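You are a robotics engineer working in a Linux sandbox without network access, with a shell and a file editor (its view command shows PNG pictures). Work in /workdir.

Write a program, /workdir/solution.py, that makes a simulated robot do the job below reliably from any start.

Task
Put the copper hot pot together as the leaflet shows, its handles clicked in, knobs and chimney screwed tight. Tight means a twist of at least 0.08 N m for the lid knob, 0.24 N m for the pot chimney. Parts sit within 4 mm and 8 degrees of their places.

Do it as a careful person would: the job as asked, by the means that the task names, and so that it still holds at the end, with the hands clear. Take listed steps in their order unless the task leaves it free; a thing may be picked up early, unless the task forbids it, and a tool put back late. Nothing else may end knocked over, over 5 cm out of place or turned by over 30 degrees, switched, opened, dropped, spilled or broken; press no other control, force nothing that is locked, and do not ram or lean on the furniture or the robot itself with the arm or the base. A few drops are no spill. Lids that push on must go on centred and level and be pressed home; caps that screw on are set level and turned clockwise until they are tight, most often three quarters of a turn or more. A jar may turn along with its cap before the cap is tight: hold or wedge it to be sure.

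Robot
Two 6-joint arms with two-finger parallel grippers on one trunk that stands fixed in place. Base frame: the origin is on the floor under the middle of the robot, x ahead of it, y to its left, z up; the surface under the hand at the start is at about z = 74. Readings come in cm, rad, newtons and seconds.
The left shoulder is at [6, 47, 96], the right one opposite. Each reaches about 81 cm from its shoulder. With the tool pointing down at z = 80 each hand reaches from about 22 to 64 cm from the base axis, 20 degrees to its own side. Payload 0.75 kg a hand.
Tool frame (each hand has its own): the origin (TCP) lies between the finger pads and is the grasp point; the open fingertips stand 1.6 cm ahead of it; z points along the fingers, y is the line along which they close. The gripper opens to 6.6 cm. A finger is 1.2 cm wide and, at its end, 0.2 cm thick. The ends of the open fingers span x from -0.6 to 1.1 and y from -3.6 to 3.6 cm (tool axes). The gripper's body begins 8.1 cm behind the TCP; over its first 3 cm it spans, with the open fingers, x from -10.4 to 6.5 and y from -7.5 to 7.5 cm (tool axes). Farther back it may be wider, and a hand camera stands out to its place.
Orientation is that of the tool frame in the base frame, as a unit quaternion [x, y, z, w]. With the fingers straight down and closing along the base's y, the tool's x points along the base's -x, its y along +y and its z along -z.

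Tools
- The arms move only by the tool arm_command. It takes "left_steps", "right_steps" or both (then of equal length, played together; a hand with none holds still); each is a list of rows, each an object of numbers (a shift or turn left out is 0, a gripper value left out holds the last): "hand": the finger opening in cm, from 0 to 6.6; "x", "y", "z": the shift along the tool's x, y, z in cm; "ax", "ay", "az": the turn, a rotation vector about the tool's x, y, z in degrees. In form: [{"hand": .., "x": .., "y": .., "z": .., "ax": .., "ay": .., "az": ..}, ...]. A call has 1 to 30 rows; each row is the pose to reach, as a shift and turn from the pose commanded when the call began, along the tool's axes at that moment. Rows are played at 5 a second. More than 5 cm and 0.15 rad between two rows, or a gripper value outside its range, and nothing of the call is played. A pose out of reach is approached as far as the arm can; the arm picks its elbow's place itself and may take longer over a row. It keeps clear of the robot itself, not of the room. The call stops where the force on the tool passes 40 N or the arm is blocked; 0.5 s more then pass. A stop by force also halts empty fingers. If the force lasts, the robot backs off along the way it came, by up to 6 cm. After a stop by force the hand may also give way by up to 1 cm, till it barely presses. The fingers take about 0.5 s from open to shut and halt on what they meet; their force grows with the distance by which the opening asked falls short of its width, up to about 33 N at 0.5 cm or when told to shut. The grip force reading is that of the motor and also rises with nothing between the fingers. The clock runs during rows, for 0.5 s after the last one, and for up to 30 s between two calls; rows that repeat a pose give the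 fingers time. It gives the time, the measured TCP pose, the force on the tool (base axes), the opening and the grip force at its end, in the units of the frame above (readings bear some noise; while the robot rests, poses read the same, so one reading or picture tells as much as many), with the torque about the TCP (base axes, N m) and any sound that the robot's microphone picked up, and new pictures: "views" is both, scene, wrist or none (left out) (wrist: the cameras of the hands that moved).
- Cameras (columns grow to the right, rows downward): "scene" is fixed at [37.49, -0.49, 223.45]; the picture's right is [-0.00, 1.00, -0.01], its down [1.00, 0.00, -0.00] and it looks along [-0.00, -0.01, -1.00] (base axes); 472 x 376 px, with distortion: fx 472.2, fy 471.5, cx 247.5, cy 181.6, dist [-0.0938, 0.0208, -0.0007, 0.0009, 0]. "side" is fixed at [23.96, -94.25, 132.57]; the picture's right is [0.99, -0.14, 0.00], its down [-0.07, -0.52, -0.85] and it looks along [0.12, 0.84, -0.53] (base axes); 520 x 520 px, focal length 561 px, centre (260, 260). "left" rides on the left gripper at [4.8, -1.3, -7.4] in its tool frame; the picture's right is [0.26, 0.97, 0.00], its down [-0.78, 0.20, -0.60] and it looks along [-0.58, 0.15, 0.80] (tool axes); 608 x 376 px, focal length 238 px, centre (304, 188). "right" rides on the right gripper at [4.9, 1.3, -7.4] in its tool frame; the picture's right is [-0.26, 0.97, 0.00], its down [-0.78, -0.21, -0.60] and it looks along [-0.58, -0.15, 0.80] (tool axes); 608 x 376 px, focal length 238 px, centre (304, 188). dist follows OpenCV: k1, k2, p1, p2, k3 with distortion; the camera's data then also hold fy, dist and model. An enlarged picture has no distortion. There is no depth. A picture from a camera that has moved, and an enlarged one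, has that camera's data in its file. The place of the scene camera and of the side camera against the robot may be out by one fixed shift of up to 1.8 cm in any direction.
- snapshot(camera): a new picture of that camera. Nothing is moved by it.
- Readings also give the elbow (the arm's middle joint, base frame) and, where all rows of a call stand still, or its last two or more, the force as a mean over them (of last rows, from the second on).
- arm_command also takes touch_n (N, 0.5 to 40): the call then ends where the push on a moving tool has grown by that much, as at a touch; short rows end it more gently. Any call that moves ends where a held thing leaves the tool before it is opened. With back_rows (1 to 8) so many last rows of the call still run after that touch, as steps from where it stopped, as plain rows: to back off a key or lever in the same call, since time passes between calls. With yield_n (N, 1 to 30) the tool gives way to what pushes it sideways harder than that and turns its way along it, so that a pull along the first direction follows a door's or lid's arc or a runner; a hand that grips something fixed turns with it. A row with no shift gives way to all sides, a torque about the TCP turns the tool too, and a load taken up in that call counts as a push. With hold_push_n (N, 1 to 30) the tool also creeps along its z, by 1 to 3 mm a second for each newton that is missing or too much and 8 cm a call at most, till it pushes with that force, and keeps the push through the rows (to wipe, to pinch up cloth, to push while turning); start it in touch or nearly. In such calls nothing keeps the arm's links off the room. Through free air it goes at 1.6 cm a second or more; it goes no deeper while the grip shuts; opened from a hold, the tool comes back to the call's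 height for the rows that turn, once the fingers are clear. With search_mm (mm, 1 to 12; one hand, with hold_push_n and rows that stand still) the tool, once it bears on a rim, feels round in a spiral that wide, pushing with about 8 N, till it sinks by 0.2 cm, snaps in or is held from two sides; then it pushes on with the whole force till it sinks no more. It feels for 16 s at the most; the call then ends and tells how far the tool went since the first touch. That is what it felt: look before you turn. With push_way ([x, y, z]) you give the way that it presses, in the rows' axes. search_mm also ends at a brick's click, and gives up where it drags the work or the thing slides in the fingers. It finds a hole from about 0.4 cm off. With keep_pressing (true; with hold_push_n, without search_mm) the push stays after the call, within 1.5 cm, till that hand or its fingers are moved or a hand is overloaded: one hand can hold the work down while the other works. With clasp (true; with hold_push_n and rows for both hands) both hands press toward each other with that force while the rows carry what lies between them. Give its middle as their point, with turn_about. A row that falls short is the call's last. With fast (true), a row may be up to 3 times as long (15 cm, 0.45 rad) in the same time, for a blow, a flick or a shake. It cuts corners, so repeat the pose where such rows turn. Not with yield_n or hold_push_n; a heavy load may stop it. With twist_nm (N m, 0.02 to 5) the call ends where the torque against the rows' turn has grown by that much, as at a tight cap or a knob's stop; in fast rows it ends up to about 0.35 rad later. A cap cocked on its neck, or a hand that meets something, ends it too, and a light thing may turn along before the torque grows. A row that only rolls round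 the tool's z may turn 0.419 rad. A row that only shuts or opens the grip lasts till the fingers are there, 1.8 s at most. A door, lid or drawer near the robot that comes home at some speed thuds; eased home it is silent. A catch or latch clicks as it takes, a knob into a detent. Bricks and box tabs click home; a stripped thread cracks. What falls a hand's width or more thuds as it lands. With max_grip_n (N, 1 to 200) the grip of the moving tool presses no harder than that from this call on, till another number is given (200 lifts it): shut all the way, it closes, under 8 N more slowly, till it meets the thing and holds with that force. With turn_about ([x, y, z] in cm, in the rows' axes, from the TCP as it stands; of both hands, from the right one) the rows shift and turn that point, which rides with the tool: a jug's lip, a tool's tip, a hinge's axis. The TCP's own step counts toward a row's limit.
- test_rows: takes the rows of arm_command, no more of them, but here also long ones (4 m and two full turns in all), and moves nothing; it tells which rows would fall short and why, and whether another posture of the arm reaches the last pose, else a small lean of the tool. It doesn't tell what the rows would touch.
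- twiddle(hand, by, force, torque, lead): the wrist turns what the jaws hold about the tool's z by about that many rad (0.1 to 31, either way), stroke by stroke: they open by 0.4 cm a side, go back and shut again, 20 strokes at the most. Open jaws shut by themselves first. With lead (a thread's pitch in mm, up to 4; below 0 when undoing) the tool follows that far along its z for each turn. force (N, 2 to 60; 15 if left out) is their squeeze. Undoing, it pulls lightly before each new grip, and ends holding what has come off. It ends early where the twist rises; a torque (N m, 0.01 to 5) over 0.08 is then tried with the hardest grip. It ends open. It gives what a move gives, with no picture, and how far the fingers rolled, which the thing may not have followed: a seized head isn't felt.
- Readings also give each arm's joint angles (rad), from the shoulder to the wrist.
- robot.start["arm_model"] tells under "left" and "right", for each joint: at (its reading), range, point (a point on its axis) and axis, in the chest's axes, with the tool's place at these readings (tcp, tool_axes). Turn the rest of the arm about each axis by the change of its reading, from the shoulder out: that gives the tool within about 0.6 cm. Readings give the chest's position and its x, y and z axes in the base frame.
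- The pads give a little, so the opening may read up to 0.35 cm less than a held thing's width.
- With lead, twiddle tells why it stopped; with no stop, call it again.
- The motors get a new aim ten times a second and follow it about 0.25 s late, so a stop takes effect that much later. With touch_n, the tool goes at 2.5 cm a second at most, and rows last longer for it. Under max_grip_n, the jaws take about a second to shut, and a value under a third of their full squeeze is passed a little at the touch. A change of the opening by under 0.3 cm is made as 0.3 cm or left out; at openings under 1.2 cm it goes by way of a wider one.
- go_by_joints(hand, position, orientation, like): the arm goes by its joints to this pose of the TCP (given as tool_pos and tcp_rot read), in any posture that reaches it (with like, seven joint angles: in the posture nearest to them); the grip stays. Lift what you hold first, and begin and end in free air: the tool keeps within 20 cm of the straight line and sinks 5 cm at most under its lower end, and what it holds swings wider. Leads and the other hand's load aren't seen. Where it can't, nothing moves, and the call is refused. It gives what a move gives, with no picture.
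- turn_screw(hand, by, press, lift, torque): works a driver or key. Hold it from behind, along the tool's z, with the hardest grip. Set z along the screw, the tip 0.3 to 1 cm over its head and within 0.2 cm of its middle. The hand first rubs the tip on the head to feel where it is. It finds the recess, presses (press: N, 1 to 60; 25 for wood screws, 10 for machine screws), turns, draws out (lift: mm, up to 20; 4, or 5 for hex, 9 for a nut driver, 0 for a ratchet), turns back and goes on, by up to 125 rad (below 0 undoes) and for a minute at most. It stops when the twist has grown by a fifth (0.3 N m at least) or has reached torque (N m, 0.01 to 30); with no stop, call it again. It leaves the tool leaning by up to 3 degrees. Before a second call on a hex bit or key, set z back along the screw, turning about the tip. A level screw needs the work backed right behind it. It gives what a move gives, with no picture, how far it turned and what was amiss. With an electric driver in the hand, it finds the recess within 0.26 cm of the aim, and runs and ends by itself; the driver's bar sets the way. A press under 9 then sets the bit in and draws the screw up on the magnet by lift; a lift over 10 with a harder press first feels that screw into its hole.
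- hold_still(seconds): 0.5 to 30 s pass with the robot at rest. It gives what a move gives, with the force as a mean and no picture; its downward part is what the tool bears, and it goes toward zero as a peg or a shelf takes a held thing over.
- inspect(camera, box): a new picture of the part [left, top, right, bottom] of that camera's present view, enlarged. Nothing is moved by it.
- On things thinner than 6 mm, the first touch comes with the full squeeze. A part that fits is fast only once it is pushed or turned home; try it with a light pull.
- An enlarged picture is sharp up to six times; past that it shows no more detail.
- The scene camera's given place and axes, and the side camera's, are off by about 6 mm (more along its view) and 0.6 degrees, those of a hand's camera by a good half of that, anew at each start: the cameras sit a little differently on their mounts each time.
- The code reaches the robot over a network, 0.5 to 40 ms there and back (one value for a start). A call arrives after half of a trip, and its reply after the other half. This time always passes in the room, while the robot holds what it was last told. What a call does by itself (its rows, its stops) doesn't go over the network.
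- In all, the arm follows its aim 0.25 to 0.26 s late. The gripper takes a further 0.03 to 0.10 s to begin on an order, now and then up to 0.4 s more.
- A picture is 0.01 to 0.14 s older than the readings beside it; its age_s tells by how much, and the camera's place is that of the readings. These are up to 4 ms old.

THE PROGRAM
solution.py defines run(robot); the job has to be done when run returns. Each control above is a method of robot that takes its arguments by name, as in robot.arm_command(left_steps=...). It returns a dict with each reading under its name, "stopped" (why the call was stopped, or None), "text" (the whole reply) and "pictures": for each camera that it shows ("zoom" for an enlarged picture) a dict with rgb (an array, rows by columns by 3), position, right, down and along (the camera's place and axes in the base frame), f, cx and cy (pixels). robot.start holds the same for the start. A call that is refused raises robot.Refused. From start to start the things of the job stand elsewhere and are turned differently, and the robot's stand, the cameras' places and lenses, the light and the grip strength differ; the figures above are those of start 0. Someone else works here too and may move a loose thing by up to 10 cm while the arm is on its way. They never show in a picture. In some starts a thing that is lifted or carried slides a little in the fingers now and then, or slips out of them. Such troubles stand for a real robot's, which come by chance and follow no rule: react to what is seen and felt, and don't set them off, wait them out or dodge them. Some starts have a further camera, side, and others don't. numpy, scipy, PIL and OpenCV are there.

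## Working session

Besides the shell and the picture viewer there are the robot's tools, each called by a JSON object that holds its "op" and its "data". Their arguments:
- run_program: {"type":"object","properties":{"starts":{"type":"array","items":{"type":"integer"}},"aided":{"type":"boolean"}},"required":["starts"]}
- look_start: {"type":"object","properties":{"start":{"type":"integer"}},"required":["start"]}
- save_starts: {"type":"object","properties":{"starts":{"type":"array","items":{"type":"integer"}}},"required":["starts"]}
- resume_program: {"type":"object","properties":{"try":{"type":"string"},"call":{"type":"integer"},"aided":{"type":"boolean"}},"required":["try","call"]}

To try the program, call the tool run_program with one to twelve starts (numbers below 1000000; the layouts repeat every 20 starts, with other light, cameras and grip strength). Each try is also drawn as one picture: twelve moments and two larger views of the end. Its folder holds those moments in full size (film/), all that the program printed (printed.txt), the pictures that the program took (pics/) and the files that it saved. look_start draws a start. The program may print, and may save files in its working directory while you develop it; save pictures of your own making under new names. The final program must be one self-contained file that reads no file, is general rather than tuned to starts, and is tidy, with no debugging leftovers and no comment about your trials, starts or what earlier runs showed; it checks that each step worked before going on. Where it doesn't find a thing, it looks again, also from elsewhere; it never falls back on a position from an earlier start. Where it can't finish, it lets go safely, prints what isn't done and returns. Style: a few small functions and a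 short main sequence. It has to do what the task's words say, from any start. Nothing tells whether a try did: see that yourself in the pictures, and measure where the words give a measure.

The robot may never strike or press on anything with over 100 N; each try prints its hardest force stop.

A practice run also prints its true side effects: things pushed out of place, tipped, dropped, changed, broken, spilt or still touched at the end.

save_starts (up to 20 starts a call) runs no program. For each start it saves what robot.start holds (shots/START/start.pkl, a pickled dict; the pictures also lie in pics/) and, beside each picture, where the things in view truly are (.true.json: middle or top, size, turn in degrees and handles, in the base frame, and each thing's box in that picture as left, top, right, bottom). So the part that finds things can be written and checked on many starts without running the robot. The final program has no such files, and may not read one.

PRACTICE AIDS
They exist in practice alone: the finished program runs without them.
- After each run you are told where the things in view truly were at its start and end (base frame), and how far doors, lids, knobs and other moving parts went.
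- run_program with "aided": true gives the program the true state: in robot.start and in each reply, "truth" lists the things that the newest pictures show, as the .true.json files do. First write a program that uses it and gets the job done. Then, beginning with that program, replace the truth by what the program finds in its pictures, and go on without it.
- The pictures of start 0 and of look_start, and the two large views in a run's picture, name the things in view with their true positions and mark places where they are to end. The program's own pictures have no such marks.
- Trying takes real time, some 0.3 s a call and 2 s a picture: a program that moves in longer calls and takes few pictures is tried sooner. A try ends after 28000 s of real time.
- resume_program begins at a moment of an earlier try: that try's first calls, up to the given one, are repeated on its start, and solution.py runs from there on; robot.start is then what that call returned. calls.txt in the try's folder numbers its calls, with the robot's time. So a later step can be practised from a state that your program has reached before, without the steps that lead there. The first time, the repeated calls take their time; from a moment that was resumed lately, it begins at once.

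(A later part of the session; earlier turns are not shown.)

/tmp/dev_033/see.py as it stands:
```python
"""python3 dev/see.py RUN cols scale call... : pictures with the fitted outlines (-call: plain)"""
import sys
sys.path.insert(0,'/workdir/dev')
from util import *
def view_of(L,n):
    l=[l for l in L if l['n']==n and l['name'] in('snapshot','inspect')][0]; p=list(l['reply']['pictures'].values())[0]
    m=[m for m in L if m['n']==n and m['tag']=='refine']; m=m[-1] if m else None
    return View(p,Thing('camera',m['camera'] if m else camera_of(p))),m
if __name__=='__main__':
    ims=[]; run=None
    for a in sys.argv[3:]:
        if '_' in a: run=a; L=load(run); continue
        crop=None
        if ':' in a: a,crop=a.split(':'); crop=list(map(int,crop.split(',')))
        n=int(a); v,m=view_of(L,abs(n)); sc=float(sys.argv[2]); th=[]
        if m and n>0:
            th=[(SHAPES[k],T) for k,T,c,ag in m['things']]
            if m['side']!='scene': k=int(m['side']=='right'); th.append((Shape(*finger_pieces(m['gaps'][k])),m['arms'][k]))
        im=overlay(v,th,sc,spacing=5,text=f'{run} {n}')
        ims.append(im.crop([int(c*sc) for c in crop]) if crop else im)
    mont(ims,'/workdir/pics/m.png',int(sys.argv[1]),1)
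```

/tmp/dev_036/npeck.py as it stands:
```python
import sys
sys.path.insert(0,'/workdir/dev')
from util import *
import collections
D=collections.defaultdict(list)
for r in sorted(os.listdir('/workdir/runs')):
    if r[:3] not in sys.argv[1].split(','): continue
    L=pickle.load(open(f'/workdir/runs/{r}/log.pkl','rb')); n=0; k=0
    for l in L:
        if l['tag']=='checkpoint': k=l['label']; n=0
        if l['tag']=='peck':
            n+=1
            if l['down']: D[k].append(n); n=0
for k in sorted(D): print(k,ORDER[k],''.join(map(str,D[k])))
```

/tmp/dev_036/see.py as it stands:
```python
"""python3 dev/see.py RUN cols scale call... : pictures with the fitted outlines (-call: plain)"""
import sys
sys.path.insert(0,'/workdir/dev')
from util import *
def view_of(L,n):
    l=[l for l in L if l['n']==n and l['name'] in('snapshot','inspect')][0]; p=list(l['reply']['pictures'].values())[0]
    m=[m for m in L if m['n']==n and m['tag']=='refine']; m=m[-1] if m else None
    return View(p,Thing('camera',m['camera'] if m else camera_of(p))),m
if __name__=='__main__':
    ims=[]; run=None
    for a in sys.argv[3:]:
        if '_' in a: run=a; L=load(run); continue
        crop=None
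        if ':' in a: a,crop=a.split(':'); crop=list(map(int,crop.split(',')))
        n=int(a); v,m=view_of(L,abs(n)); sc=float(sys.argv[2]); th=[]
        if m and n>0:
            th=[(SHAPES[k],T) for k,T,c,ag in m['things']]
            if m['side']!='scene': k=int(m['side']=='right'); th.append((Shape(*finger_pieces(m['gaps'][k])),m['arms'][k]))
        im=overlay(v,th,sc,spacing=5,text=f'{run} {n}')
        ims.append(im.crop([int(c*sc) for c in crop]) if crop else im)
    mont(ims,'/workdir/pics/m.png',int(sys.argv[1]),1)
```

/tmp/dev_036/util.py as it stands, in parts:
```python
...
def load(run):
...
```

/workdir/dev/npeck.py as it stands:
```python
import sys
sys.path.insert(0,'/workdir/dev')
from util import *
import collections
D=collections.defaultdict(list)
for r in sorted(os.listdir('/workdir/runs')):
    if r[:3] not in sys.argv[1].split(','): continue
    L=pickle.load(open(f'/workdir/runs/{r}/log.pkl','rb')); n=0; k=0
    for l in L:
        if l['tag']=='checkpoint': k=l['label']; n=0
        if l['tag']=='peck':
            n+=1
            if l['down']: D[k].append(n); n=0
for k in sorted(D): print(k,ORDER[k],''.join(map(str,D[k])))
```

{"op": "run_program", "data": {"starts": [202,204,210,212,213,215,216,218,219,203,200,211], "aided": true}}

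```text
start 202: the program ran to its end; ended at 1526 s after 1180 calls; force stops 0; side effects: none; picture: runs/037_start202/film.png
truly, at the start (base frame, cm): copper hot pot middle [44.5, -13.0, 81.2], turned -90.0 degrees; ash pan middle [27.5, 11.5, 76.0], turned 180.0 degrees; fire grate middle [33.7, -33.1, 78.5], turned -87.0 degrees; charcoal stick middle [34.1, -42.1, 78.1], turned -87.0 degrees; broth divider middle [32.7, -54.3, 76.9], turned -87.0 degrees; broth divider middle [36.7, -54.1, 76.9], turned -87.0 degrees; broth divider middle [40.7, -54.0, 76.9], turned -87.0 degrees; broth divider middle [44.7, -53.8, 76.9], turned -87.0 degrees; half lid middle [37.5, 12.5, 75.9], turned -90.0 degrees; half lid middle [50.3, 12.5, 75.9], turned -90.0 degrees; draught pipe middle [55.3, -33.2, 76.9], turned -87.0 degrees; damper cap middle [52.7, -43.3, 76.1], turned -87.0 degrees; loop handle middle [42.0, 29.5, 77.3], turned -90.0 degrees; loop handle middle [51.0, 29.5, 77.3], turned -90.0 degrees; lid knob middle [27.0, 29.5, 75.7], turned -90.0 degrees; lid knob middle [33.0, 29.5, 75.7], turned -90.0 degrees
truly, at the end (base frame, cm): copper hot pot middle [31.2, -13.2, 81.2], turned -156.0 degrees; ash pan middle [29.4, -9.1, 76.2], turned -156.0 degrees; fire grate middle [31.3, -13.2, 86.6], turned -82.0 degrees; charcoal stick middle [31.2, -13.2, 86.7], turned -67.0 degrees; broth divider middle [28.8, -19.1, 82.5], turned -112.0 degrees; broth divider middle [25.3, -10.9, 82.5], turned 159.0 degrees; broth divider middle [33.4, -7.3, 82.5], turned 68.0 degrees; half lid middle [29.1, -8.6, 87.0], turned -157.0 degrees; half lid middle [33.1, -17.9, 87.0], turned 24.0 degrees; draught pipe middle [31.1, -13.2, 96.3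], turned -93.0 degrees; damper cap middle [31.0, -13.2, 99.8], turned -94.0 degrees; loop handle middle [20.7, -17.7, 86.5], turned 24.0 degrees; loop handle middle [41.6, -8.7, 86.5], turned -157.0 degrees; lid knob middle [33.7, -19.1, 88.5], turned 145.0 degrees; lid knob middle [28.6, -7.3, 88.5], turned -52.0 degrees; pot chimney middle [31.2, -13.2, 91.1], turned 79.0 degrees
trouble: the right arm stopped: stopped in row 6 (right hand): the held thing left the tool; the commanded pose is now the measured one
the hot pot is put together

start 204: the program ran to its end; ended at 1493 s after 1225 calls; force stops 0; side effects: none; picture: runs/037_start204/film.png
truly, at the start (base frame, cm): copper hot pot middle [44.5, -3.0, 81.2], turned -90.0 degrees; ash pan middle [27.1, 22.7, 76.0], turned -13.0 degrees; fire grate middle [34.3, -26.3, 78.5], turned -94.0 degrees; charcoal stick middle [33.7, -35.3, 78.1], turned -94.0 degrees; broth divider middle [30.9, -47.2, 76.9], turned -94.0 degrees; broth divider middle [34.8, -47.5, 76.9], turned -94.0 degrees; broth divider middle [38.8, -47.8, 76.9], turned -94.0 degrees; broth divider middle [42.8, -48.0, 76.9], turned -94.0 degrees; half lid middle [37.1, 23.5, 75.9], turned -92.0 degrees; half lid middle [49.9, 23.0, 75.9], turned -92.0 degrees; draught pipe middle [55.6, -28.7, 76.9], turned -94.0 degrees; damper cap middle [52.0, -38.5, 76.1], turned -94.0 degrees; loop handle middle [42.4, 40.3, 77.3], turned -92.0 degrees; loop handle middle [51.4, 40.0, 77.3], turned -92.0 degrees; lid knob middle [27.4, 41.0, 75.7], turned -92.0 degrees; lid knob middle [33.4, 40.7, 75.7], turned -92.0 degrees
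truly, at the end (base frame, cm): copper hot pot middle [30.2, -4.5, 81.2], turned 25.0 degrees; ash pan middle [32.1, -8.5, 76.2], turned 25.0 degrees; fire grate middle [30.1, -4.4, 86.6], turned 102.0 degrees; charcoal stick middle [30.1, -4.4, 86.7], turned 101.0 degrees; broth divider middle [32.3, 1.5, 82.5], turned 71.0 degrees; broth divider middle [24.1, -2.3, 82.5], turned 160.0 degrees; broth divider middle [36.1, -6.6, 82.5], turned -20.0 degrees; broth divider middle [28.0, -10.5, 82.5], turned -109.0 degrees; half lid middle [32.3, -9.1, 87.0], turned 25.0 degrees; half lid middle [28.1, 0.2, 87.0], turned -156.0 degrees; draught pipe middle [30.1, -4.5, 96.3], turned -104.0 degrees; damper cap middle [30.1, -4.4, 99.8], turned -98.0 degrees; loop handle middle [40.5, 0.4, 86.5], turned -154.0 degrees; loop handle middle [19.9, -9.3, 86.5], turned 25.0 degrees; lid knob middle [32.8, -10.3, 88.5], turned 83.0 degrees; lid knob middle [27.5, 1.5, 88.5], turned -80.0 degrees
the hot pot is put together

start 210: the program ran to its end; ended at 1328 s after 1043 calls; force stops 0; side effects: none; picture: runs/037_start210/film.png
truly, at the start (base frame, cm): copper hot pot middle [52.7, 2.3, 81.2], turned -172.0 degrees; ash pan middle [32.5, 26.5, 76.0], turned 180.0 degrees; fire grate middle [37.6, -21.8, 78.5], turned -90.0 degrees; charcoal stick middle [37.7, -30.8, 78.1], turned -90.0 degrees; broth divider middle [35.8, -43.0, 76.9], turned -90.0 degrees; broth divider middle [39.8, -42.9, 76.9], turned -90.0 degrees; broth divider middle [43.8, -42.9, 76.9], turned -90.0 degrees; broth divider middle [47.8, -42.9, 76.9], turned -90.0 degrees; half lid middle [42.5, 27.5, 75.9], turned -90.0 degrees; half lid middle [55.3, 27.5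, 75.9], turned -90.0 degrees; draught pipe middle [59.1, -22.7, 76.9], turned -90.0 degrees; damper cap middle [56.2, -32.7, 76.1], turned -90.0 degrees; loop handle middle [47.0, 44.5, 77.3], turned -90.0 degrees; loop handle middle [56.0, 44.5, 77.3], turned -90.0 degrees; lid knob middle [32.0, 44.5, 75.7], turned -90.0 degrees; lid knob middle [38.0, 44.5, 75.7], turned -90.0 degrees
truly, at the end (base frame, cm): copper hot pot middle [32.3, -2.2, 81.2], turned 31.0 degrees; ash pan middle [34.6, -6.0, 76.2], turned 31.0 degrees; fire grate middle [32.4, -2.2, 86.6], turned 121.0 degrees; charcoal stick middle [32.4, -2.3, 86.7], turned 76.0 degrees; broth divider middle [33.9, 3.9, 82.5], turned 76.0 degrees; broth divider middle [26.2, -0.7, 82.5], turned 166.0 degrees; broth divider middle [38.5, -3.7, 82.5], turned -14.0 degrees; broth divider middle [30.8, -8.3, 82.5], turned -104.0 degrees; half lid middle [34.8, -6.6, 87.0], turned 30.0 degrees; half lid middle [29.8, 2.3, 87.0], turned -151.0 degrees; draught pipe middle [32.4, -2.2, 96.3], turned -78.0 degrees; damper cap middle [32.4, -2.3, 99.8], turned -90.0 degrees; loop handle middle [42.1, 3.6, 86.5], turned -149.0 degrees; loop handle middle [22.5, -8.0, 86.5], turned 31.0 degrees; lid knob middle [35.5, -7.8, 88.5], turned 90.0 degrees; lid knob middle [29.1, 3.5, 88.5], turned -91.0 degrees
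trouble: the pan is not where it should be
the hot pot is put together

start 212: the program ran to its end; ended at 1488 s after 1170 calls; force stops 0; side effects: none; picture: runs/037_start212/film.png
truly, at the start (base frame, cm): copper hot pot middle [44.5, -3.0, 81.2], turned -90.0 degrees; ash pan middle [27.5, 21.5, 76.0], turned 180.0 degrees; fire grate middle [33.8, -23.0, 78.5], turned -102.0 degrees; charcoal stick middle [32.0, -31.8, 78.1], turned -102.0 degrees; broth divider middle [27.5, -43.3, 76.9], turned -102.0 degrees; broth divider middle [31.4, -44.1, 76.9], turned -102.0 degrees; broth divider middle [35.4, -44.9, 76.9], turned -102.0 degrees; broth divider middle [39.3, -45.7, 76.9], turned -102.0 degrees; half lid middle [37.5, 22.5, 75.9], turned -90.0 degrees; half lid middle [50.3, 22.5, 75.9], turned -90.0 degrees; draught pipe middle [54.6, -28.3, 76.9], turned -102.0 degrees; damper cap middle [49.7, -37.5, 76.1], turned -102.0 degrees; loop handle middle [42.0, 39.5, 77.3], turned -90.0 degrees; loop handle middle [51.0, 39.5, 77.3], turned -90.0 degrees; lid knob middle [27.0, 39.5, 75.7], turned -90.0 degrees; lid knob middle [33.0, 39.5, 75.7], turned -90.0 degrees
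truly, at the end (base frame, cm): copper hot pot middle [30.8, -3.3, 81.2], turned 28.0 degrees; ash pan middle [32.8, -7.2, 76.2], turned 28.0 degrees; fire grate middle [30.7, -3.3, 86.6], turned 103.0 degrees; charcoal stick middle [30.7, -3.3, 86.7], turned 103.0 degrees; broth divider middle [32.6, 2.8, 82.5], turned 73.0 degrees; broth divider middle [24.7, -1.4, 82.5], turned 163.0 degrees; broth divider middle [36.8, -5.2, 82.5], turned -17.0 degrees; broth divider middle [28.9, -9.3, 82.5], turned -107.0 degrees; half lid middle [33.1, -7.7, 87.0], turned 28.0 degrees; half lid middle [28.3, 1.1, 87.0], turned -152.0 degrees; draught pipe middle [30.8, -3.3, 96.3], turned -106.0 degrees; damper cap middle [30.8, -3.4, 99.8], turned -104.0 degrees; loop handle middle [40.9, 2.0, 86.5], turned -152.0 degrees; loop handle middle [20.7, -8.6, 86.5], turned 28.0 degrees; lid knob middle [33.7, -8.9, 88.5], turned 92.0 degrees; lid knob middle [27.7, 2.3, 88.5], turned -81.0 degrees
trouble: the pan is not where it should be
the hot pot is put together

start 213: the program ran to its end; ended at 1496 s after 1168 calls; force stops 0; side effects: none; picture: runs/037_start213/film.png
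truly, at the start (base frame, cm): copper hot pot middle [47.6, 2.1, 81.2], turned 3.0 degrees; ash pan middle [28.3, 26.7, 76.0], turned 179.0 degrees; fire grate middle [29.9, -19.4, 78.5], turned -90.0 degrees; charcoal stick middle [29.9, -28.4, 78.1], turned -90.0 degrees; broth divider middle [28.0, -40.5, 76.9], turned -90.0 degrees; broth divider middle [32.0, -40.5, 76.9], turned -90.0 degrees; broth divider middle [36.0, -40.5, 76.9], turned -90.0 degrees; broth divider middle [40.0, -40.5, 76.9], turned -90.0 degrees; half lid middle [38.3, 27.5, 75.9], turned -91.0 degrees; half lid middle [51.1, 27.3, 75.9], turned -91.0 degrees; draught pipe middle [51.4, -20.3, 76.9], turned -90.0 degrees; damper cap middle [48.4, -30.3, 76.1], turned -90.0 degrees; loop handle middle [43.2, 44.5, 77.3], turned -91.0 degrees; loop handle middle [52.2, 44.3, 77.3], turned -91.0 degrees; lid knob middle [28.1, 44.7, 75.7], turned -91.0 degrees; lid knob middle [34.1, 44.6, 75.7], turned -91.0 degrees
truly, at the end (base frame, cm): copper hot pot middle [32.2, 0.7, 81.2], turned -151.0 degrees; ash pan middle [30.1, 4.6, 76.2], turned -150.0 degrees; fire grate middle [32.2, 0.7, 86.6], turned -74.0 degrees; charcoal stick middle [32.1, 0.7, 86.7], turned -151.0 degrees; broth divider middle [30.5, -5.4, 82.5], turned -106.0 degrees; broth divider middle [26.1, 2.4, 82.5], turned 164.0 degrees; broth divider middle [34.0, 6.8, 82.5], turned 74.0 degrees; half lid middle [29.8, 5.2, 87.0], turned -152.0 degrees; half lid middle [34.6, -3.8, 87.0], turned 29.0 degrees; draught pipe middle [32.3, 0.7, 96.3], turned -91.0 degrees; damper cap middle [32.3, 0.8, 99.8], turned -92.0 degrees; loop handle middle [22.3, -4.8, 86.5], turned 29.0 degrees; loop handle middle [42.2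, 6.2, 86.5], turned -151.0 degrees; lid knob middle [35.3, -4.9, 88.5], turned 90.0 degrees; lid knob middle [29.2, 6.4, 88.5], turned -85.0 degrees; pot chimney middle [32.2, 0.7, 91.1], turned 85.0 degrees
trouble: the left arm stopped: stopped in row 6 (left hand): the held thing left the tool; the commanded pose is now the measured one
the hot pot is put together

start 215: the program ran to its end; ended at 1330 s after 1054 calls; force stops 0; side effects: none; picture: runs/037_start215/film.png
truly, at the start (base frame, cm): copper hot pot middle [49.5, 2.0, 81.2], turned -90.0 degrees; ash pan middle [32.5, 26.5, 76.0], turned -180.0 degrees; fire grate middle [39.1, -20.0, 78.5], turned -88.0 degrees; charcoal stick middle [39.3, -29.0, 78.1], turned -88.0 degrees; broth divider middle [37.7, -41.2, 76.9], turned -88.0 degrees; broth divider middle [41.7, -41.1, 76.9], turned -88.0 degrees; broth divider middle [45.7, -41.0, 76.9], turned -88.0 degrees; broth divider middle [49.7, -40.8, 76.9], turned -88.0 degrees; half lid middle [42.4, 27.5, 75.9], turned -90.0 degrees; half lid middle [55.2, 27.5, 75.9], turned -90.0 degrees; draught pipe middle [60.6, -20.4, 76.9], turned -88.0 degrees; damper cap middle [57.9, -30.5, 76.1], turned -88.0 degrees; loop handle middle [47.0, 44.5, 77.3], turned -90.0 degrees; loop handle middle [56.0, 44.5, 77.3], turned -90.0 degrees; lid knob middle [32.0, 44.5, 75.7], turned -90.0 degrees; lid knob middle [38.0, 44.5, 75.7], turned -90.0 degrees
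truly, at the end (base frame, cm): copper hot pot middle [33.9, -0.3, 81.2], turned 31.0 degrees; ash pan middle [36.2, -4.1, 76.2], turned 31.0 degrees; fire grate middle [34.0, -0.2, 86.6], turned 107.0 degrees; charcoal stick middle [34.1, -0.1, 86.7], turned 90.0 degrees; broth divider middle [35.4, 5.9, 82.5], turned 76.0 degrees; broth divider middle [40.0, -1.7, 82.5], turned -14.0 degrees; broth divider middle [32.5, -6.4, 82.5], turned -104.0 degrees; half lid middle [36.5, -4.7, 87.0], turned 30.0 degrees; half lid middle [31.3, 4.0, 87.0], turned -149.0 degrees; draught pipe middle [34.0, -0.2, 96.3], turned -87.0 degrees; damper cap middle [34.0, -0.2, 99.8], turned -87.0 degrees; loop handle middle [43.7, 5.6, 86.5], turned -149.0 degrees; loop handle middle [24.1, -6.1, 86.5], turned 31.0 degrees; lid knob middle [37.2, -5.8, 88.5], turned 91.0 degrees; lid knob middle [30.6, 5.2, 88.5], turned -89.0 degrees; pot chimney middle [33.9, -0.3, 91.1], turned 98.0 degrees
trouble: the grate is not where it should be
the hot pot is put together

start 216: the program ran to its end; ended at 1528 s after 1192 calls; force stops 0; side effects: none; picture: runs/037_start216/film.png
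truly, at the start (base frame, cm): copper hot pot middle [54.5, -3.0, 81.2], turned -90.0 degrees; ash pan middle [36.5, 20.5, 76.0], turned 5.0 degrees; fire grate middle [38.6, -23.2, 78.5], turned -87.0 degrees; charcoal stick middle [39.0, -32.2, 78.1], turned -87.0 degrees; broth divider middle [37.6, -44.4, 76.9], turned -87.0 degrees; broth divider middle [41.6, -44.2, 76.9], turned -87.0 degrees; broth divider middle [45.6, -44.0, 76.9], turned -87.0 degrees; broth divider middle [49.6, -43.8, 76.9], turned -87.0 degrees; half lid middle [45.8, 23.4, 75.9], turned -89.0 degrees; half lid middle [58.6, 23.6, 75.9], turned -89.0 degrees; draught pipe middle [60.1, -23.2, 76.9], turned -87.0 degrees; damper cap middle [57.6, -33.3, 76.1], turned -87.0 degrees; loop handle middle [50.2, 40.4, 77.3], turned -89.0 degrees; loop handle middle [59.2, 40.6, 77.3], turned -89.0 degrees; lid knob middle [35.1, 40.2, 75.7], turned -89.0 degrees; lid knob middle [41.1, 40.3, 75.7], turned -89.0 degrees
truly, at the end (base frame, cm): copper hot pot middle [41.0, -3.2, 81.2], turned -159.0 degrees; ash pan middle [39.4, 0.9, 76.2], turned -159.0 degrees; fire grate middle [41.0, -3.3, 86.6], turned -83.0 degrees; charcoal stick middle [41.0, -3.4, 86.7], turned -114.0 degrees; broth divider middle [38.4, -9.0, 82.5], turned -114.0 degrees; broth divider middle [35.2, -0.7, 82.5], turned 157.0 degrees; broth divider middle [43.5, 2.6, 82.5], turned 66.0 degrees; half lid middle [39.1, 1.5, 87.0], turned -159.0 degrees; half lid middle [42.8, -7.9, 87.0], turned 21.0 degrees; draught pipe middle [40.9, -3.2, 96.3], turned -82.0 degrees; damper cap middle [40.9, -3.2, 99.8], turned -98.0 degrees; loop handle middle [30.3, -7.3, 86.5], turned 21.0 degrees; loop handle middle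 [51.6, 0.9, 86.5], turned -159.0 degrees; lid knob middle [43.3, -9.2, 88.5], turned 87.0 degrees; lid knob middle [38.6, 2.8, 88.5], turned -89.0 degrees; pot chimney middle [41.0, -3.2, 91.1], turned 72.0 degrees
trouble: the lid is not where it should be
the hot pot is put together

start 218: the program ran to its end; ended at 1369 s after 1067 calls; force stops 0; side effects: none; picture: runs/037_start218/film.png
truly, at the start (base frame, cm): copper hot pot middle [49.5, 2.0, 81.2], turned -90.0 degrees; ash pan middle [31.4, 27.1, 76.0], turned -179.0 degrees; fire grate middle [40.2, -18.4, 78.5], turned -106.0 degrees; charcoal stick middle [37.6, -27.0, 78.1], turned -106.0 degrees; broth divider middle [32.3, -38.1, 76.9], turned -106.0 degrees; broth divider middle [36.2, -39.2, 76.9], turned -106.0 degrees; broth divider middle [40.0, -40.3, 76.9], turned -106.0 degrees; broth divider middle [43.9, -41.4, 76.9], turned -106.0 degrees; half lid middle [41.4, 28.3, 75.9], turned -89.0 degrees; half lid middle [54.2, 28.4, 75.9], turned -89.0 degrees; draught pipe middle [60.5, -25.3, 76.9], turned -106.0 degrees; damper cap middle [54.8, -34.1, 76.1], turned -106.0 degrees; loop handle middle [45.8, 45.3, 77.3], turned -89.0 degrees; loop handle middle [54.8, 45.4, 77.3], turned -89.0 degrees; lid knob middle [30.7, 45.1, 75.7], turned -89.0 degrees; lid knob middle [36.7, 45.2, 75.7], turned -89.0 degrees
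truly, at the end (base frame, cm): copper hot pot middle [33.8, 1.0, 81.2], turned 120.0 degrees; ash pan middle [37.6, 3.2, 76.2], turned 120.0 degrees; fire grate middle [33.8, 1.1, 86.6], turned 179.0 degrees; charcoal stick middle [33.9, 1.2, 86.7], turned -180.0 degrees; broth divider middle [27.5, 2.6, 82.5], turned 164.0 degrees; broth divider middle [32.1, -5.1, 82.5], turned -105.0 degrees; broth divider middle [35.5, 7.3, 82.5], turned 75.0 degrees; broth divider middle [40.2, -0.8, 82.5], turned -15.0 degrees; half lid middle [29.3, -1.4, 87.0], turned -61.0 degrees; half lid middle [38.1, 3.6, 87.0], turned 121.0 degrees; draught pipe middle [33.8, 1.0, 96.3], turned -105.0 degrees; damper cap middle [33.8, 1.1, 99.8], turned -105.0 degrees; loop handle middle [39.4, -9.0, 86.5], turned 120.0 degrees; loop handle middle [28.1, 10.9, 86.5], turned -60.0 degrees; lid knob middle [28.1, -2.1, 88.5], turned -84.0 degrees; lid knob middle [39.3, 4.3, 88.5], turned -80.0 degrees
the hot pot is put together

start 219: the program ran to its end; ended at 1412 s after 1088 calls; force stops 0; side effects: none; picture: runs/037_start219/film.png
truly, at the start (base frame, cm): copper hot pot middle [44.4, 1.4, 81.2], turned -3.0 degrees; ash pan middle [31.5, 26.0, 76.0], turned -178.0 degrees; fire grate middle [33.5, -20.1, 78.5], turned -91.0 degrees; charcoal stick middle [33.4, -29.1, 78.1], turned -91.0 degrees; broth divider middle [31.2, -41.2, 76.9], turned -91.0 degrees; broth divider middle [35.2, -41.2, 76.9], turned -91.0 degrees; broth divider middle [39.2, -41.3, 76.9], turned -91.0 degrees; broth divider middle [43.2, -41.4, 76.9], turned -91.0 degrees; half lid middle [41.4, 27.3, 75.9], turned -88.0 degrees; half lid middle [54.2, 27.7,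 75.9], turned -88.0 degrees; draught pipe middle [55.0, -21.4, 76.9], turned -91.0 degrees; damper cap middle [51.9, -31.4, 76.1], turned -91.0 degrees; loop handle middle [45.4, 44.4, 77.3], turned -88.0 degrees; loop handle middle [54.4, 44.8, 77.3], turned -88.0 degrees; lid knob middle [30.4, 43.9, 75.7], turned -88.0 degrees; lid knob middle [36.4, 44.1, 75.7], turned -88.0 degrees
truly, at the end (base frame, cm): copper hot pot middle [33.5, 0.0, 81.2], turned -150.0 degrees; ash pan middle [31.3, 3.9, 76.2], turned -150.0 degrees; fire grate middle [33.5, 0.0, 86.6], turned -76.0 degrees; charcoal stick middle [33.4, 0.0, 86.7], turned -90.0 degrees; broth divider middle [31.9, -6.2, 82.5], turned -105.0 degrees; broth divider middle [39.6, -1.5, 82.5], turned -15.0 degrees; broth divider middle [27.4, 1.6, 82.5], turned 165.0 degrees; broth divider middle [35.0, 6.2, 82.5], turned 75.0 degrees; half lid middle [30.9, 4.4, 87.0], turned -150.0 degrees; half lid middle [36.1, -4.3, 87.0], turned 32.0 degrees; draught pipe middle [33.5, 0.1, 96.3], turned -92.0 degrees; damper cap middle [33.5, 0.1, 99.8], turned -90.0 degrees; loop handle middle [23.6, -5.7, 86.5], turned 30.0 degrees; loop handle middle [43.3, 5.8, 86.5], turned -149.0 degrees; lid knob middle [36.8, -5.5, 88.5], turned 112.0 degrees; lid knob middle [30.2, 5.6, 88.5], turned -86.0 degrees
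trouble: the knob is not where it should be
the hot pot is put together

start 203: the program ran to its end; ended at 1317 s after 1044 calls; force stops 0; side effects: none; picture: runs/037_start203/film.png
truly, at the start (base frame, cm): copper hot pot middle [49.5, -3.0, 81.2], turned -90.0 degrees; ash pan middle [32.5, 21.5, 76.0], turned -180.0 degrees; fire grate middle [37.7, -25.1, 78.5], turned -100.0 degrees; charcoal stick middle [36.2, -33.9, 78.1], turned -100.0 degrees; broth divider middle [32.3, -45.6, 76.9], turned -100.0 degrees; broth divider middle [36.2, -46.2, 76.9], turned -100.0 degrees; broth divider middle [40.1, -46.9, 76.9], turned -100.0 degrees; broth divider middle [44.1, -47.6, 76.9], turned -100.0 degrees; half lid middle [42.4, 22.5, 75.9], turned -90.0 degrees; half lid middle [55.2, 22.5, 75.9], turned -90.0 degrees; draught pipe middle [58.8, -29.6, 76.9], turned -100.0 degrees; damper cap middle [54.2, -39.0, 76.1], turned -100.0 degrees; loop handle middle [47.0, 39.5, 77.3], turned -90.0 degrees; loop handle middle [56.0, 39.5, 77.3], turned -90.0 degrees; lid knob middle [32.0, 39.5, 75.7], turned -90.0 degrees; lid knob middle [38.0, 39.5, 75.7], turned -90.0 degrees
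truly, at the end (base frame, cm): copper hot pot middle [35.1, -4.6, 81.2], turned 28.0 degrees; ash pan middle [37.2, -8.5, 76.2], turned 28.0 degrees; fire grate middle [35.0, -4.6, 86.6], turned 103.0 degrees; charcoal stick middle [35.0, -4.7, 86.7], turned 89.0 degrees; broth divider middle [36.9, 1.4, 82.5], turned 73.0 degrees; broth divider middle [29.0, -2.7, 82.5], turned 163.0 degrees; broth divider middle [41.3, -6.6, 82.5], turned -17.0 degrees; broth divider middle [33.2, -10.7, 82.5], turned -107.0 degrees; half lid middle [37.5, -9.2, 87.0], turned 28.0 degrees; half lid middle [32.7, 0.0, 87.0], turned -152.0 degrees; draught pipe middle [35.0, -4.6, 96.3], turned -103.0 degrees; damper cap middle [35.0, -4.6, 99.8], turned -102.0 degrees; loop handle middle [45.2, 0.7, 86.5], turned -152.0 degrees; loop handle middle [25.0, -9.9, 86.5], turned 28.0 degrees; lid knob middle [38.1, -10.4, 88.5], turned 87.0 degrees; lid knob middle [32.0, 1.2, 88.5], turned -89.0 degrees
the hot pot is put together

start 200: the program ran to its end; ended at 1523 s after 1229 calls; force stops 0; side effects: none; picture: runs/037_start200/film.png
truly, at the start (base frame, cm): copper hot pot middle [44.5, -8.0, 81.2], turned -90.0 degrees; ash pan middle [27.5, 16.5, 76.0], turned 180.0 degrees; fire grate middle [34.2, -31.0, 78.5], turned -93.0 degrees; charcoal stick middle [33.7, -40.0, 78.1], turned -93.0 degrees; broth divider middle [31.1, -52.0, 76.9], turned -93.0 degrees; broth divider middle [35.1, -52.2, 76.9], turned -93.0 degrees; broth divider middle [39.1, -52.4, 76.9], turned -93.0 degrees; broth divider middle [43.1, -52.6, 76.9], turned -93.0 degrees; half lid middle [37.5, 17.5, 75.9], turned -90.0 degrees; half lid middle [50.3, 17.5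, 75.9], turned -90.0 degrees; draught pipe middle [55.6, -33.1, 76.9], turned -93.0 degrees; damper cap middle [52.1, -42.9, 76.1], turned -93.0 degrees; loop handle middle [42.0, 34.5, 77.3], turned -90.0 degrees; loop handle middle [51.0, 34.5, 77.3], turned -90.0 degrees; lid knob middle [27.0, 34.5, 75.7], turned -90.0 degrees; lid knob middle [33.0, 34.5, 75.7], turned -90.0 degrees
truly, at the end (base frame, cm): copper hot pot middle [31.9, -7.7, 81.2], turned -67.0 degrees; ash pan middle [27.9, -9.4, 76.2], turned -67.0 degrees; fire grate middle [31.9, -7.8, 86.6], turned 10.0 degrees; charcoal stick middle [31.9, -7.7, 86.7], turned 10.0 degrees; broth divider middle [37.9, -10.2, 82.5], turned -22.0 degrees; broth divider middle [34.3, -1.8, 82.5], turned 68.0 degrees; broth divider middle [29.6, -13.5, 82.5], turned -112.0 degrees; broth divider middle [25.8, -5.1, 82.5], turned 158.0 degrees; half lid middle [37.4, 17.5, 75.9], turned -90.0 degrees; half lid middle [50.2, 17.5, 75.9], turned -90.0 degrees; draught pipe middle [55.6, -33.1, 76.9], turned -93.0 degrees; damper cap middle [52.1, -42.9, 76.1], turned -93.0 degrees; loop handle middle [36.3, -18.2, 86.5], turned 112.0 degrees; loop handle middle [31.0, -3.7, 82.6], turned 113.0 degrees; lid knob middle [27.0, 34.5, 75.7], turned -90.0 degrees; lid knob middle [33.0, 34.5, 75.7], turned -90.0 degrees
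trouble: the handle does not go in
trouble: the handle does not go in
trouble: the handle does not go in
trouble: the handle does not go in
trouble: the handle does not go in
trouble: the handle is far off its way
trouble: the left hand met something on its way
trouble: a move was refused: row 1 steps farther than a row can; nothing moved
trouble: a move was refused: row 1 steps farther than a row can; nothing moved
given up: it was tried several times
trouble: a move was refused: row 1 steps farther than a row can; nothing moved
trouble: a move was refused: row 1 steps farther than a row can; nothing moved
trouble: a move was refused: row 1 steps farther than a row can; nothing moved
not done: handle, lid, lid, knob, knob, chimney, pipe, cap

start 211: the program ran to its end; ended at 1406 s after 1124 calls; force stops 0; side effects: none; picture: runs/037_start211/film.png
truly, at the start (base frame, cm): copper hot pot middle [49.5, -8.0, 81.2], turned -90.0 degrees; ash pan middle [32.3, 16.8, 76.0], turned -177.0 degrees; fire grate middle [39.9, -28.0, 78.5], turned -100.0 degrees; charcoal stick middle [38.4, -36.9, 78.1], turned -100.0 degrees; broth divider middle [34.4, -48.5, 76.9], turned -100.0 degrees; broth divider middle [38.4, -49.2, 76.9], turned -100.0 degrees; broth divider middle [42.3, -49.8, 76.9], turned -100.0 degrees; broth divider middle [46.3, -50.5, 76.9], turned -100.0 degrees; half lid middle [42.2, 18.3, 75.9], turned -87.0 degrees; half lid middle [54.9, 19.0, 75.9], turned -87.0 degrees; draught pipe middle [61.0, -32.6, 76.9], turned -100.0 degrees; damper cap middle [56.3, -41.9, 76.1], turned -100.0 degrees; loop handle middle [45.8, 35.5, 77.3], turned -87.0 degrees; loop handle middle [54.8, 36.0, 77.3], turned -87.0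 degrees; lid knob middle [30.8, 34.7, 75.7], turned -87.0 degrees; lid knob middle [36.8, 35.0, 75.7], turned -87.0 degrees
truly, at the end (base frame, cm): copper hot pot middle [32.5, -8.1, 81.2], turned -151.0 degrees; ash pan middle [30.4, -4.2, 76.2], turned -151.0 degrees; fire grate middle [32.5, -8.2, 86.6], turned -77.0 degrees; charcoal stick middle [32.5, -8.3, 86.7], turned -77.0 degrees; broth divider middle [30.7, -14.1, 82.5], turned -107.0 degrees; broth divider middle [38.5, -9.9, 82.5], turned -16.0 degrees; broth divider middle [26.4, -6.3, 82.5], turned 164.0 degrees; broth divider middle [34.2, -2.0, 82.5], turned 74.0 degrees; half lid middle [29.9, -3.6, 87.0], turned -151.0 degrees; half lid middle [34.9, -12.7, 87.0], turned 28.0 degrees; draught pipe middle [32.5, -8.1, 96.3], turned -99.0 degrees; damper cap middle [32.6, -8.1, 99.8], turned -100.0 degrees; loop handle middle [22.4, -13.5, 86.5], turned 29.0 degrees; loop handle middle [42.5, -2.6, 86.5], turned -151.0 degrees; lid knob middle [35.5, -13.9, 88.5], turned 97.0 degrees; lid knob middle [29.3, -2.4, 88.5], turned -83.0 degrees
trouble: the grate is not where it should be
the hot pot is put together
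```

```bash
cd /workdir; python3 dev/npeck.py 037; python3 dev/hyaw.py 037 | cut -c1-200;  python3 dev/brief.py 037_start200 | cut -c1-900 | tail -4; python3 dev/pecks.py 037_start200 400 720 handle | cut -c1-150 | head -16
```

```text
1 grate 111211211211
2 charcoal 111111121111
3 divider 411111111111
4 divider 111312111111
5 divider 311111111111
6 divider 211212111111
7 handle 5011111311211
8 handle 11111111111
9 lid 11811111111
10 lid 11111211111
11 knob 11111111111
12 knob 11111111111
13 chimney 11211111111
14 pipe 11111111111
15 cap 11111111111
0 FAIL 3 lift/held/pot err [-0.1  -0.22  0.38] sd [0.49 0.24 1.09] rel [-1.8 -0.   0.1] cam out 0.3 pitch 5
0 down 9 lift/held/pot err [0.  0.3 0.1] sd [0.36 0.35 0.35] rel [-0.2  1.   0.7 -0.1  1.1 -0.8  0.   0.1  0.1] cam out 0.6 pitch 6
1 FAIL 1 lift/held/pot err [-0.17 -0.62  2.35] sd [0. 0. 0.] rel [-3.] cam out 1.0 pitch 0
1 down 11 lift/held/pot err [ 0.04 -0.18  0.02] sd [0.26 0.37 0.39] rel [-0.1 -0.1  0.9 -0.1 -0.1 -0.  -1.  -1.   0.  -0.9  0.1] cam out 1.0 pitch 1
 k5@292 t398 peck-(4.35) peck-(4.29) peck+(-0.16) divider 0.0 -2.1 -0.0 /0d 
 k6@344 t464 POT peck-(2.82) peck+(0.06) divider 0.7 -1.8 -0.1 /0d 
 k7@430 t580 peck-(1.19) peck-(1.15) peck-(1.16) peck-(1.15) peck-(1.21) peck-(1.22) peck-(1.24) peck-(1.24) peck-(1.13) moved@531 handle 0.2 0.3 0.1 4.2 -2.7 0.5 peck-(1.29) peck-(1.31) peck-(1.34) !!561 the handle does not go in!! again pot 0.50 by 0.0 -0.0 peck-(1.30) peck-(1.28) peck-(1.32) peck-(1.30) peck-(1.31) peck-(1.28) peck-(1.32) peck-(1.27) peck-(1.11) peck-(1.29) peck-(1.28) peck-(1.27) !!675 the handle does not go in!! again pot 0.47 by -0.1 -0.2 peck-(1.29) peck-(1.29) peck-(1.27) peck-(1.29) peck-(1.27) peck-(1.27) peck-(1.28) peck-(1.27) peck-(1.18) peck-(1.28) peck-(1.27) peck-(1.29) !!782 the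 handle does not go in!! again pot 0.49 by -0.0 -0.1 peck-(1.29) peck-(1.28) peck-(1.28) peck-(1.28) peck-(1.29) peck-(1.28) peck-(1.28) peck-(1.29) peck-(1.17) peck-(1.30) peck-(1.31) peck-(1.28) !!882 the handle does not go in!! again pot 0.49 by -0.2 -0.2 peck-(1.12) peck+(0.13
 k8@925 t1166 POT yaw4 peck-(1.43) peck-(1.44) moved@1004 handle -0.1 0.2 -0.0 5.5 2.8 -0.2 peck-(1.43) peck-(1.38) peck-(1.26) peck-(1.32) peck-(1.36) peck-(1.37) moved@1070 handle -0.2 0.5 0.1 9.7 3.9 0.6 peck-(1.31) peck-(1.35) peck-(1.33) peck-(1.31) !!1103 the handle does not go in!! again pot 0.50 by 0.0 -0.0 moved@1124 handle -0.1 0.4 0.0 6.7 2.1 -2.3 peck-(1.37) peck-(1.30) peck-(1.21) peck-(1.26) peck-(1.26) peck-(1.28) peck-(1.19) peck-(1.25) moved@1205 handle -0.2 0.4 -0.0 8.1 3.7 0.0 peck-(1.21) peck-(1.18) moved@1220 handle -0.1 0.5 0.3 28.9 10.3 -3.4 !!1220 the handle is far off its way!! !!1224 the left hand met something on its way!! !!1224 a move was refused: row 1 steps farther than a row can; nothing moved!! !!1224 a move was refused: row 1 steps farther than a row can; nothing moved!!
408 peck 2.82 est [41.47 15.68] z0.34 yaw-55.3 tilt [-0.12  0.01] ag 0.00 | true [40.94 17.14] z[0.4 6.1] yaw -144 t0 potT0
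425 peck 0.06 est [41.47 15.69] z0.32 yaw-55.3 tilt [-0.15  0.01] ag 0.00 | true [40.94 17.14] z[0.4 6.1] yaw -144 t0 potT0
430 placed 0.00 est [41.47 15.7 ] z0.32 yaw-55.3 tilt [-0.15  0.01] ag 0.00 | true [40.94 17.14] z[0.4 6.1] yaw -144 t0 potT0
456 peck 1.19 est [11.44  0.07] z10.91 yaw-89.7 tilt [0.65 0.09] ag 0.60 | true [11.45  0.41] z[11.  16.7] yaw -178 t0 potT0
467 peck 1.15 est [11.37 -0.04] z10.86 yaw-89.9 tilt [ 0.51 -0.07] ag 0.64 | true [11.43  0.27] z[11.  16.7] yaw -178 t0 potT0
475 peck 1.16 est [11.43  0.03] z10.86 yaw-89.9 tilt [ 0.83 -0.2 ] ag 0.60 | true [11.51  0.33] z[11.  16.7] yaw -178 t0 potT0
483 peck 1.15 est [11.25 -0.05] z10.87 yaw-89.8 tilt [ 0.5  -0.03] ag 0.69 | true [11.34  0.21] z[11.  16.7] yaw -178 t0 potT0
493 peck 1.21 est [11.35 -0.11] z10.93 yaw-90.0 tilt [ 0.67 -0.08] ag 0.73 | true [11.48  0.19] z[11.  16.7] yaw -178 t0 potT0
500 peck 1.22 est [11.37  0.03] z10.94 yaw-90.1 tilt [ 0.17 -0.1 ] ag 0.69 | true [11.43  0.27] z[11.  16.7] yaw -178 t1 potT0
508 peck 1.24 est [11.51 -0.05] z10.95 yaw-89.9 tilt [ 0.62 -0.22] ag 0.70 | true [11.57  0.24] z[11.  16.7] yaw -178 t0 potT0
517 peck 1.24 est [11.   -0.22] z10.93 yaw-89.4 tilt [ 1.37 -0.48] ag 0.75 | true [11.1   0.03] z[11.  16.7] yaw -178 t2 potT0
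529 peck 1.13 est [11.07 -0.29] z10.80 yaw-89.9 tilt [ 2.61 -0.78] ag 0.56 | true [11.24  0.01] z[10.8 16.7] yaw -178 t6 potT0
541 peck 1.29 est [10.95 -0.09] z10.98 yaw-89.7 tilt [ 1.69 -0.53] ag 0.45 | true [11.07  0.25] z[11.  16.7] yaw -178 t3 potT0
552 peck 1.31 est [11.13 -0.35] z11.02 yaw-89.6 tilt [ 0.52 -0.17] ag 0.60 | true [11.16 -0.05] z[11.  16.7] yaw -178 t0 potT0
560 peck 1.34 est [11.41  0.02] z11.05 yaw-89.6 tilt [ 0.56 -0.18] ag 0.65 | true [11.45  0.41] z[11.  16.7] yaw -178 t0 potT0
574 peck 1.30 est [11.38 -0.03] z11.01 yaw-89.6 tilt [-0.37 -0.14] ag 0.62 | true [11.43  0.27] z[11.  16.7] yaw -178 t0 potT0
```

```bash
cd /workdir && python3 dev/est.py 037_start200 200 480 pot | cut -c1-120 | awk 'NR%3==1' | head -40; python3 - <<'E'
import sys
sys.path.insert(0,'/workdir/dev')
from util import *
L=pickle.load(open('/workdir/runs/037_start200/log.pkl','rb'))
print([(l['n'],l['who'][-4][:6]) for l in L if l['name'] in('inspect','snapshot') and 280<l['n']<470 and len(l['who'])>3])
E
```

```text
200 bring_i/lower_i/look None ag 0.62 err [0.1 0.6 0. ] others [-0.   1.2] yaw -174/-176 tilt 0/0
208 bring_i/lower_i/look None ag 0.72 err [0.1 0.6 0. ] others  yaw -174/-176 tilt 0/0
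218 lower_i/line_up/look None ag 0.74 err [0.1 0.6 0. ] others  yaw -174/-176 tilt 0/0
226 lower_i/line_up/look None ag 0.76 err [0.2 0.7 0. ] others  yaw -174/-176 tilt 0/0
234 bring_i/lower_i/look None ag 0.69 err [0.2 0.7 0. ] others  yaw -174/-176 tilt 0/0
244 lower_i/line_up/look None ag 0.74 err [0.2 0.7 0. ] others  yaw -174/-176 tilt 0/0
259 persist/install/look None ag 0.70 err [0.3 0.7 0. ] others  yaw -174/-176 tilt 0/0
267 fetch/take/look None ag 0.00 err [0.2 0.9 0.2] others  yaw -174/-176 tilt 0/0
278 bring_i/lower_i/look None ag 0.57 err [0.2 1.  0.2] others [0.1 1.1] yaw -174/-176 tilt 0/0
292 persist/install/look None ag 0.59 err [0.2 1.  0.2] others  yaw -174/-176 tilt 0/0
300 fetch/take/look None ag 0.00 err [0.2 1.1 0.2] others  yaw -174/-176 tilt 0/0
310 bring_i/lower_i/look None ag 0.58 err [0.2 1.2 0.3] others [-0.1  1.3] yaw -174/-176 tilt 0/0
319 lower_i/line_up/look None ag 0.62 err [0.2 1.2 0.3] others  yaw -174/-176 tilt 0/0
327 lower_i/line_up/look None ag 0.64 err [0.2 1.1 0.3] others  yaw -174/-176 tilt 0/0
334 lower_i/line_up/look None ag 0.62 err [0.2 1.1 0.3] others  yaw -174/-176 tilt 0/0
348 fetch/read_fa/look None ag 0.00 err [0.2 1.  0.2] others [0.9 0.3] yaw -174/-176 tilt 0/0
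369 fetch/move_po/slide_p right ag 0.70 err [-0.7  0.1  0.3] others [-0.8 -0. ] yaw 93/91 tilt 1/1
385 fetch/take/look None ag 0.54 err [-0.3 -0.2  0. ] others [-0.4 -0.3] yaw 56/54 tilt 0/0
395 bring_i/lower_i/look None ag 0.64 err [-0.4 -0.2  0. ] others [-0.2 -0.3] yaw 56/54 tilt 0/0
404 lower_i/line_up/look None ag 0.71 err [-0.4 -0.3  0. ] others  yaw 56/54 tilt 0/0
414 lower_i/line_up/look None ag 0.69 err [-0.4 -0.3  0. ] others  yaw 56/54 tilt 0/0
425 bring_i/lower_i/look None ag 0.67 err [-0.4 -0.3  0. ] others  yaw 56/54 tilt 0/0
438 fetch/take/look None ag 0.00 err [-0.4 -0.3  0. ] others [-0.7 -0.6] yaw 56/54 tilt 0/0
450 bring_i/lower_i/look None ag 0.60 err [-0.3 -0.3 -0. ] others  yaw 56/54 tilt 0/0
458 bring_i/lower_i/look None ag 0.58 err [-0.4 -0.3 -0. ] others  yaw 56/54 tilt 0/0
467 bring_i/lower_i/look None ag 0.57 err [-0.4 -0.3 -0. ] others  yaw 56/54 tilt 0/0
475 bring_i/lower_i/look None ag 0.57 err [-0.4 -0.3  0.1] others  yaw 56/54 tilt 0/0
[(282, 'line_u'), (287, 'lower_'), (292, 'instal'), (296, 'read_f'), (298, 'take'), (300, 'take'), (305, 'lift'), (308, 'lower_'), (310, 'lower_'), (313, 'line_u'), (317, 'line_u'), (319, 'line_u'), (321, 'lower_'), (323, 'lower_'), (327, 'line_u'), (329, 'lower_'), (331, 'lower_'), (334, 'line_u'), (339, 'lower_'), (344, 'instal'), (348, 'read_f'), (351, 'take'), (353, 'take'), (369, 'move_p'), (376, 'move_p'), (381, 'slide_'), (385, 'take'), (387, 'take'), (392, 'lift'), (395, 'lower_'), (398, 'lower_'), (402, 'line_u'), (404, 'line_u'), (408, 'lower_'), (410, 'lower_'), (414, 'line_u'), (417, 'line_u'), (420, 'line_u'), (425, 'lower_'), (430, 'instal'), (436, 'take'), (438, 'take'), (445, 'lift'), (448, 'lower_'), (450, 'lower_'), (454, 'line_u'), (456, 'lower_'), (458, 'lower_'), (462, 'line_u'), (465, 'line_u'),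 (467, 'lower_'), (469, 'lower_')]
```

```bash
cd /workdir && python3 dev/est.py 037_start200 0 200 pot | cut -c1-120 | awk '{print $1,$2,$5,$(NF-2)}' | tr '\n' ';' | cut -c1-2500; echo; python3 dev/brief.py 037_start200 | head -5 | cut -c1-300; python3 dev/see.py 2 1.5 037_start200 385 448 454 292
```

```text
6 prepare/survey 0.82 89/-90;6 prepare/survey 0.76 89/-90;6 prepare/survey 0.74 89/-90;6 prepare/survey 0.74 89/-90;6 prepare/survey 0.74 89/-90;8 prepare/calibra 0.00 89/-90;8 prepare/calibra 0.78 90/-90;10 prepare/calibra 0.00 90/-90;12 prepare/calibra 0.00 90/-90;12 prepare/calibra 0.71 90/-90;14 prepare/calibra 0.00 90/-90;17 persist/find_do/look 0.62 -90/-90;19 move_po/take/look 0.68 -90/-90;21 move_po/take/look 0.62 -90/-90;26 fetch/move_po/slide_p 0.63 -90/-90;38 fetch/move_po/slide_p 0.67 -174/-174;43 move_po/slide_p/look 0.69 -173/-173;48 fetch/take/look 0.39 -173/-173;50 fetch/take/look 0.00 -173/-173;55 fetch/lift/look 0.00 -173/-173;57 bring_i/slide_i/look 0.43 -173/-173;60 bring_i/slide_i/look 0.45 -173/-173;62 bring_i/slide_i/look 0.42 -173/-173;66 slide_i/line_up/look 0.55 -173/-173;68 slide_i/line_up/look 0.53 -173/-173;70 slide_i/line_up/look 0.48 -173/-173;72 <genexp/advance/look 0.50 -173/-174;73 bring_i/slide_i/look 0.47 -173/-174;75 bring_i/slide_i/look 0.54 -173/-175;79 slide_i/line_up/look 0.50 -174/-175;83 slide_i/line_up/look 0.52 -174/-175;86 slide_i/line_up/look 0.50 -174/-175;88 <genexp/advance/look 0.51 -174/-175;89 bring_i/slide_i/look 0.47 -174/-175;91 bring_i/slide_i/look 0.52 -174/-175;95 slide_i/line_up/look 0.51 -174/-175;97 slide_i/line_up/look 0.48 -174/-175;99 slide_i/line_up/look 0.52 -173/-175;101 <genexp/advance/look 0.50 -173/-175;103 <genexp/advance/look 0.47 -174/-175;105 <genexp/advance/look 0.49 -174/-175;107 <genexp/advance/look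 0.49 -174/-175;109 <genexp/advance/look 0.53 -174/-175;117 persist/install/look 0.53 -174/-176;123 fetch/take/look 0.48 -174/-176;125 fetch/take/look 0.00 -174/-176;130 fetch/lift/look 0.00 -174/-176;133 bring_i/lower_i/look 0.71 -174/-176;135 bring_i/lower_i/look 0.77 -174/-176;139 lower_i/line_up/look 0.72 -174/-176;145 bring_i/lower_i/look 0.63 -174/-176;150 persist/install/look 0.69 -174/-176;153 fetch/take/look 0.48 -174/-176;156 fetch/take/look 0.00 -174/-176;163 fetch/lift/look 0.00 -174/-176;166 bring_i/lower_i/look 0.69 -174/-176;169 bring_i/lower_i/look 0.75 -174/-176;173 lower_i/line_up/look 0.69 -174/-176;180 bring_i/lower_i/look 0.58 -174/-176;185 persist/install/look 0.70 -174/-176;188 fetch/read_fa/look 0.00 -174/-176;190 fetch/take/look 0.54 -174/-176;192 fetch/take/look 0.00 -174/-176;197 fetch/lift/look 0.00 -174/-176;200 bring_i/lower_i/look 0.62 -174/-176;

037_start200 
 k0@17 t49 POT moved@72 pan 0.2 -0.1 0.3 -3.1 0.8 1.6 moved@88 pan 0.1 -0.1 0.4 -2.6 -0.2 0.3 blocked pan -0.9 -0.4 -0.1 /0d 
 k1@117 t171 peck+(0.04) grate -0.9 0.3 0.0 /0d 
 k2@150 t220 peck+(0.01) charcoal -1.0 0.3 0.2 /0d 
 k3@185 t266 peck-(4.42) peck-(4.39) peck-(4.30) peck+(-0.05) divider 0.6 -2.5 -0.1 /0d 
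```

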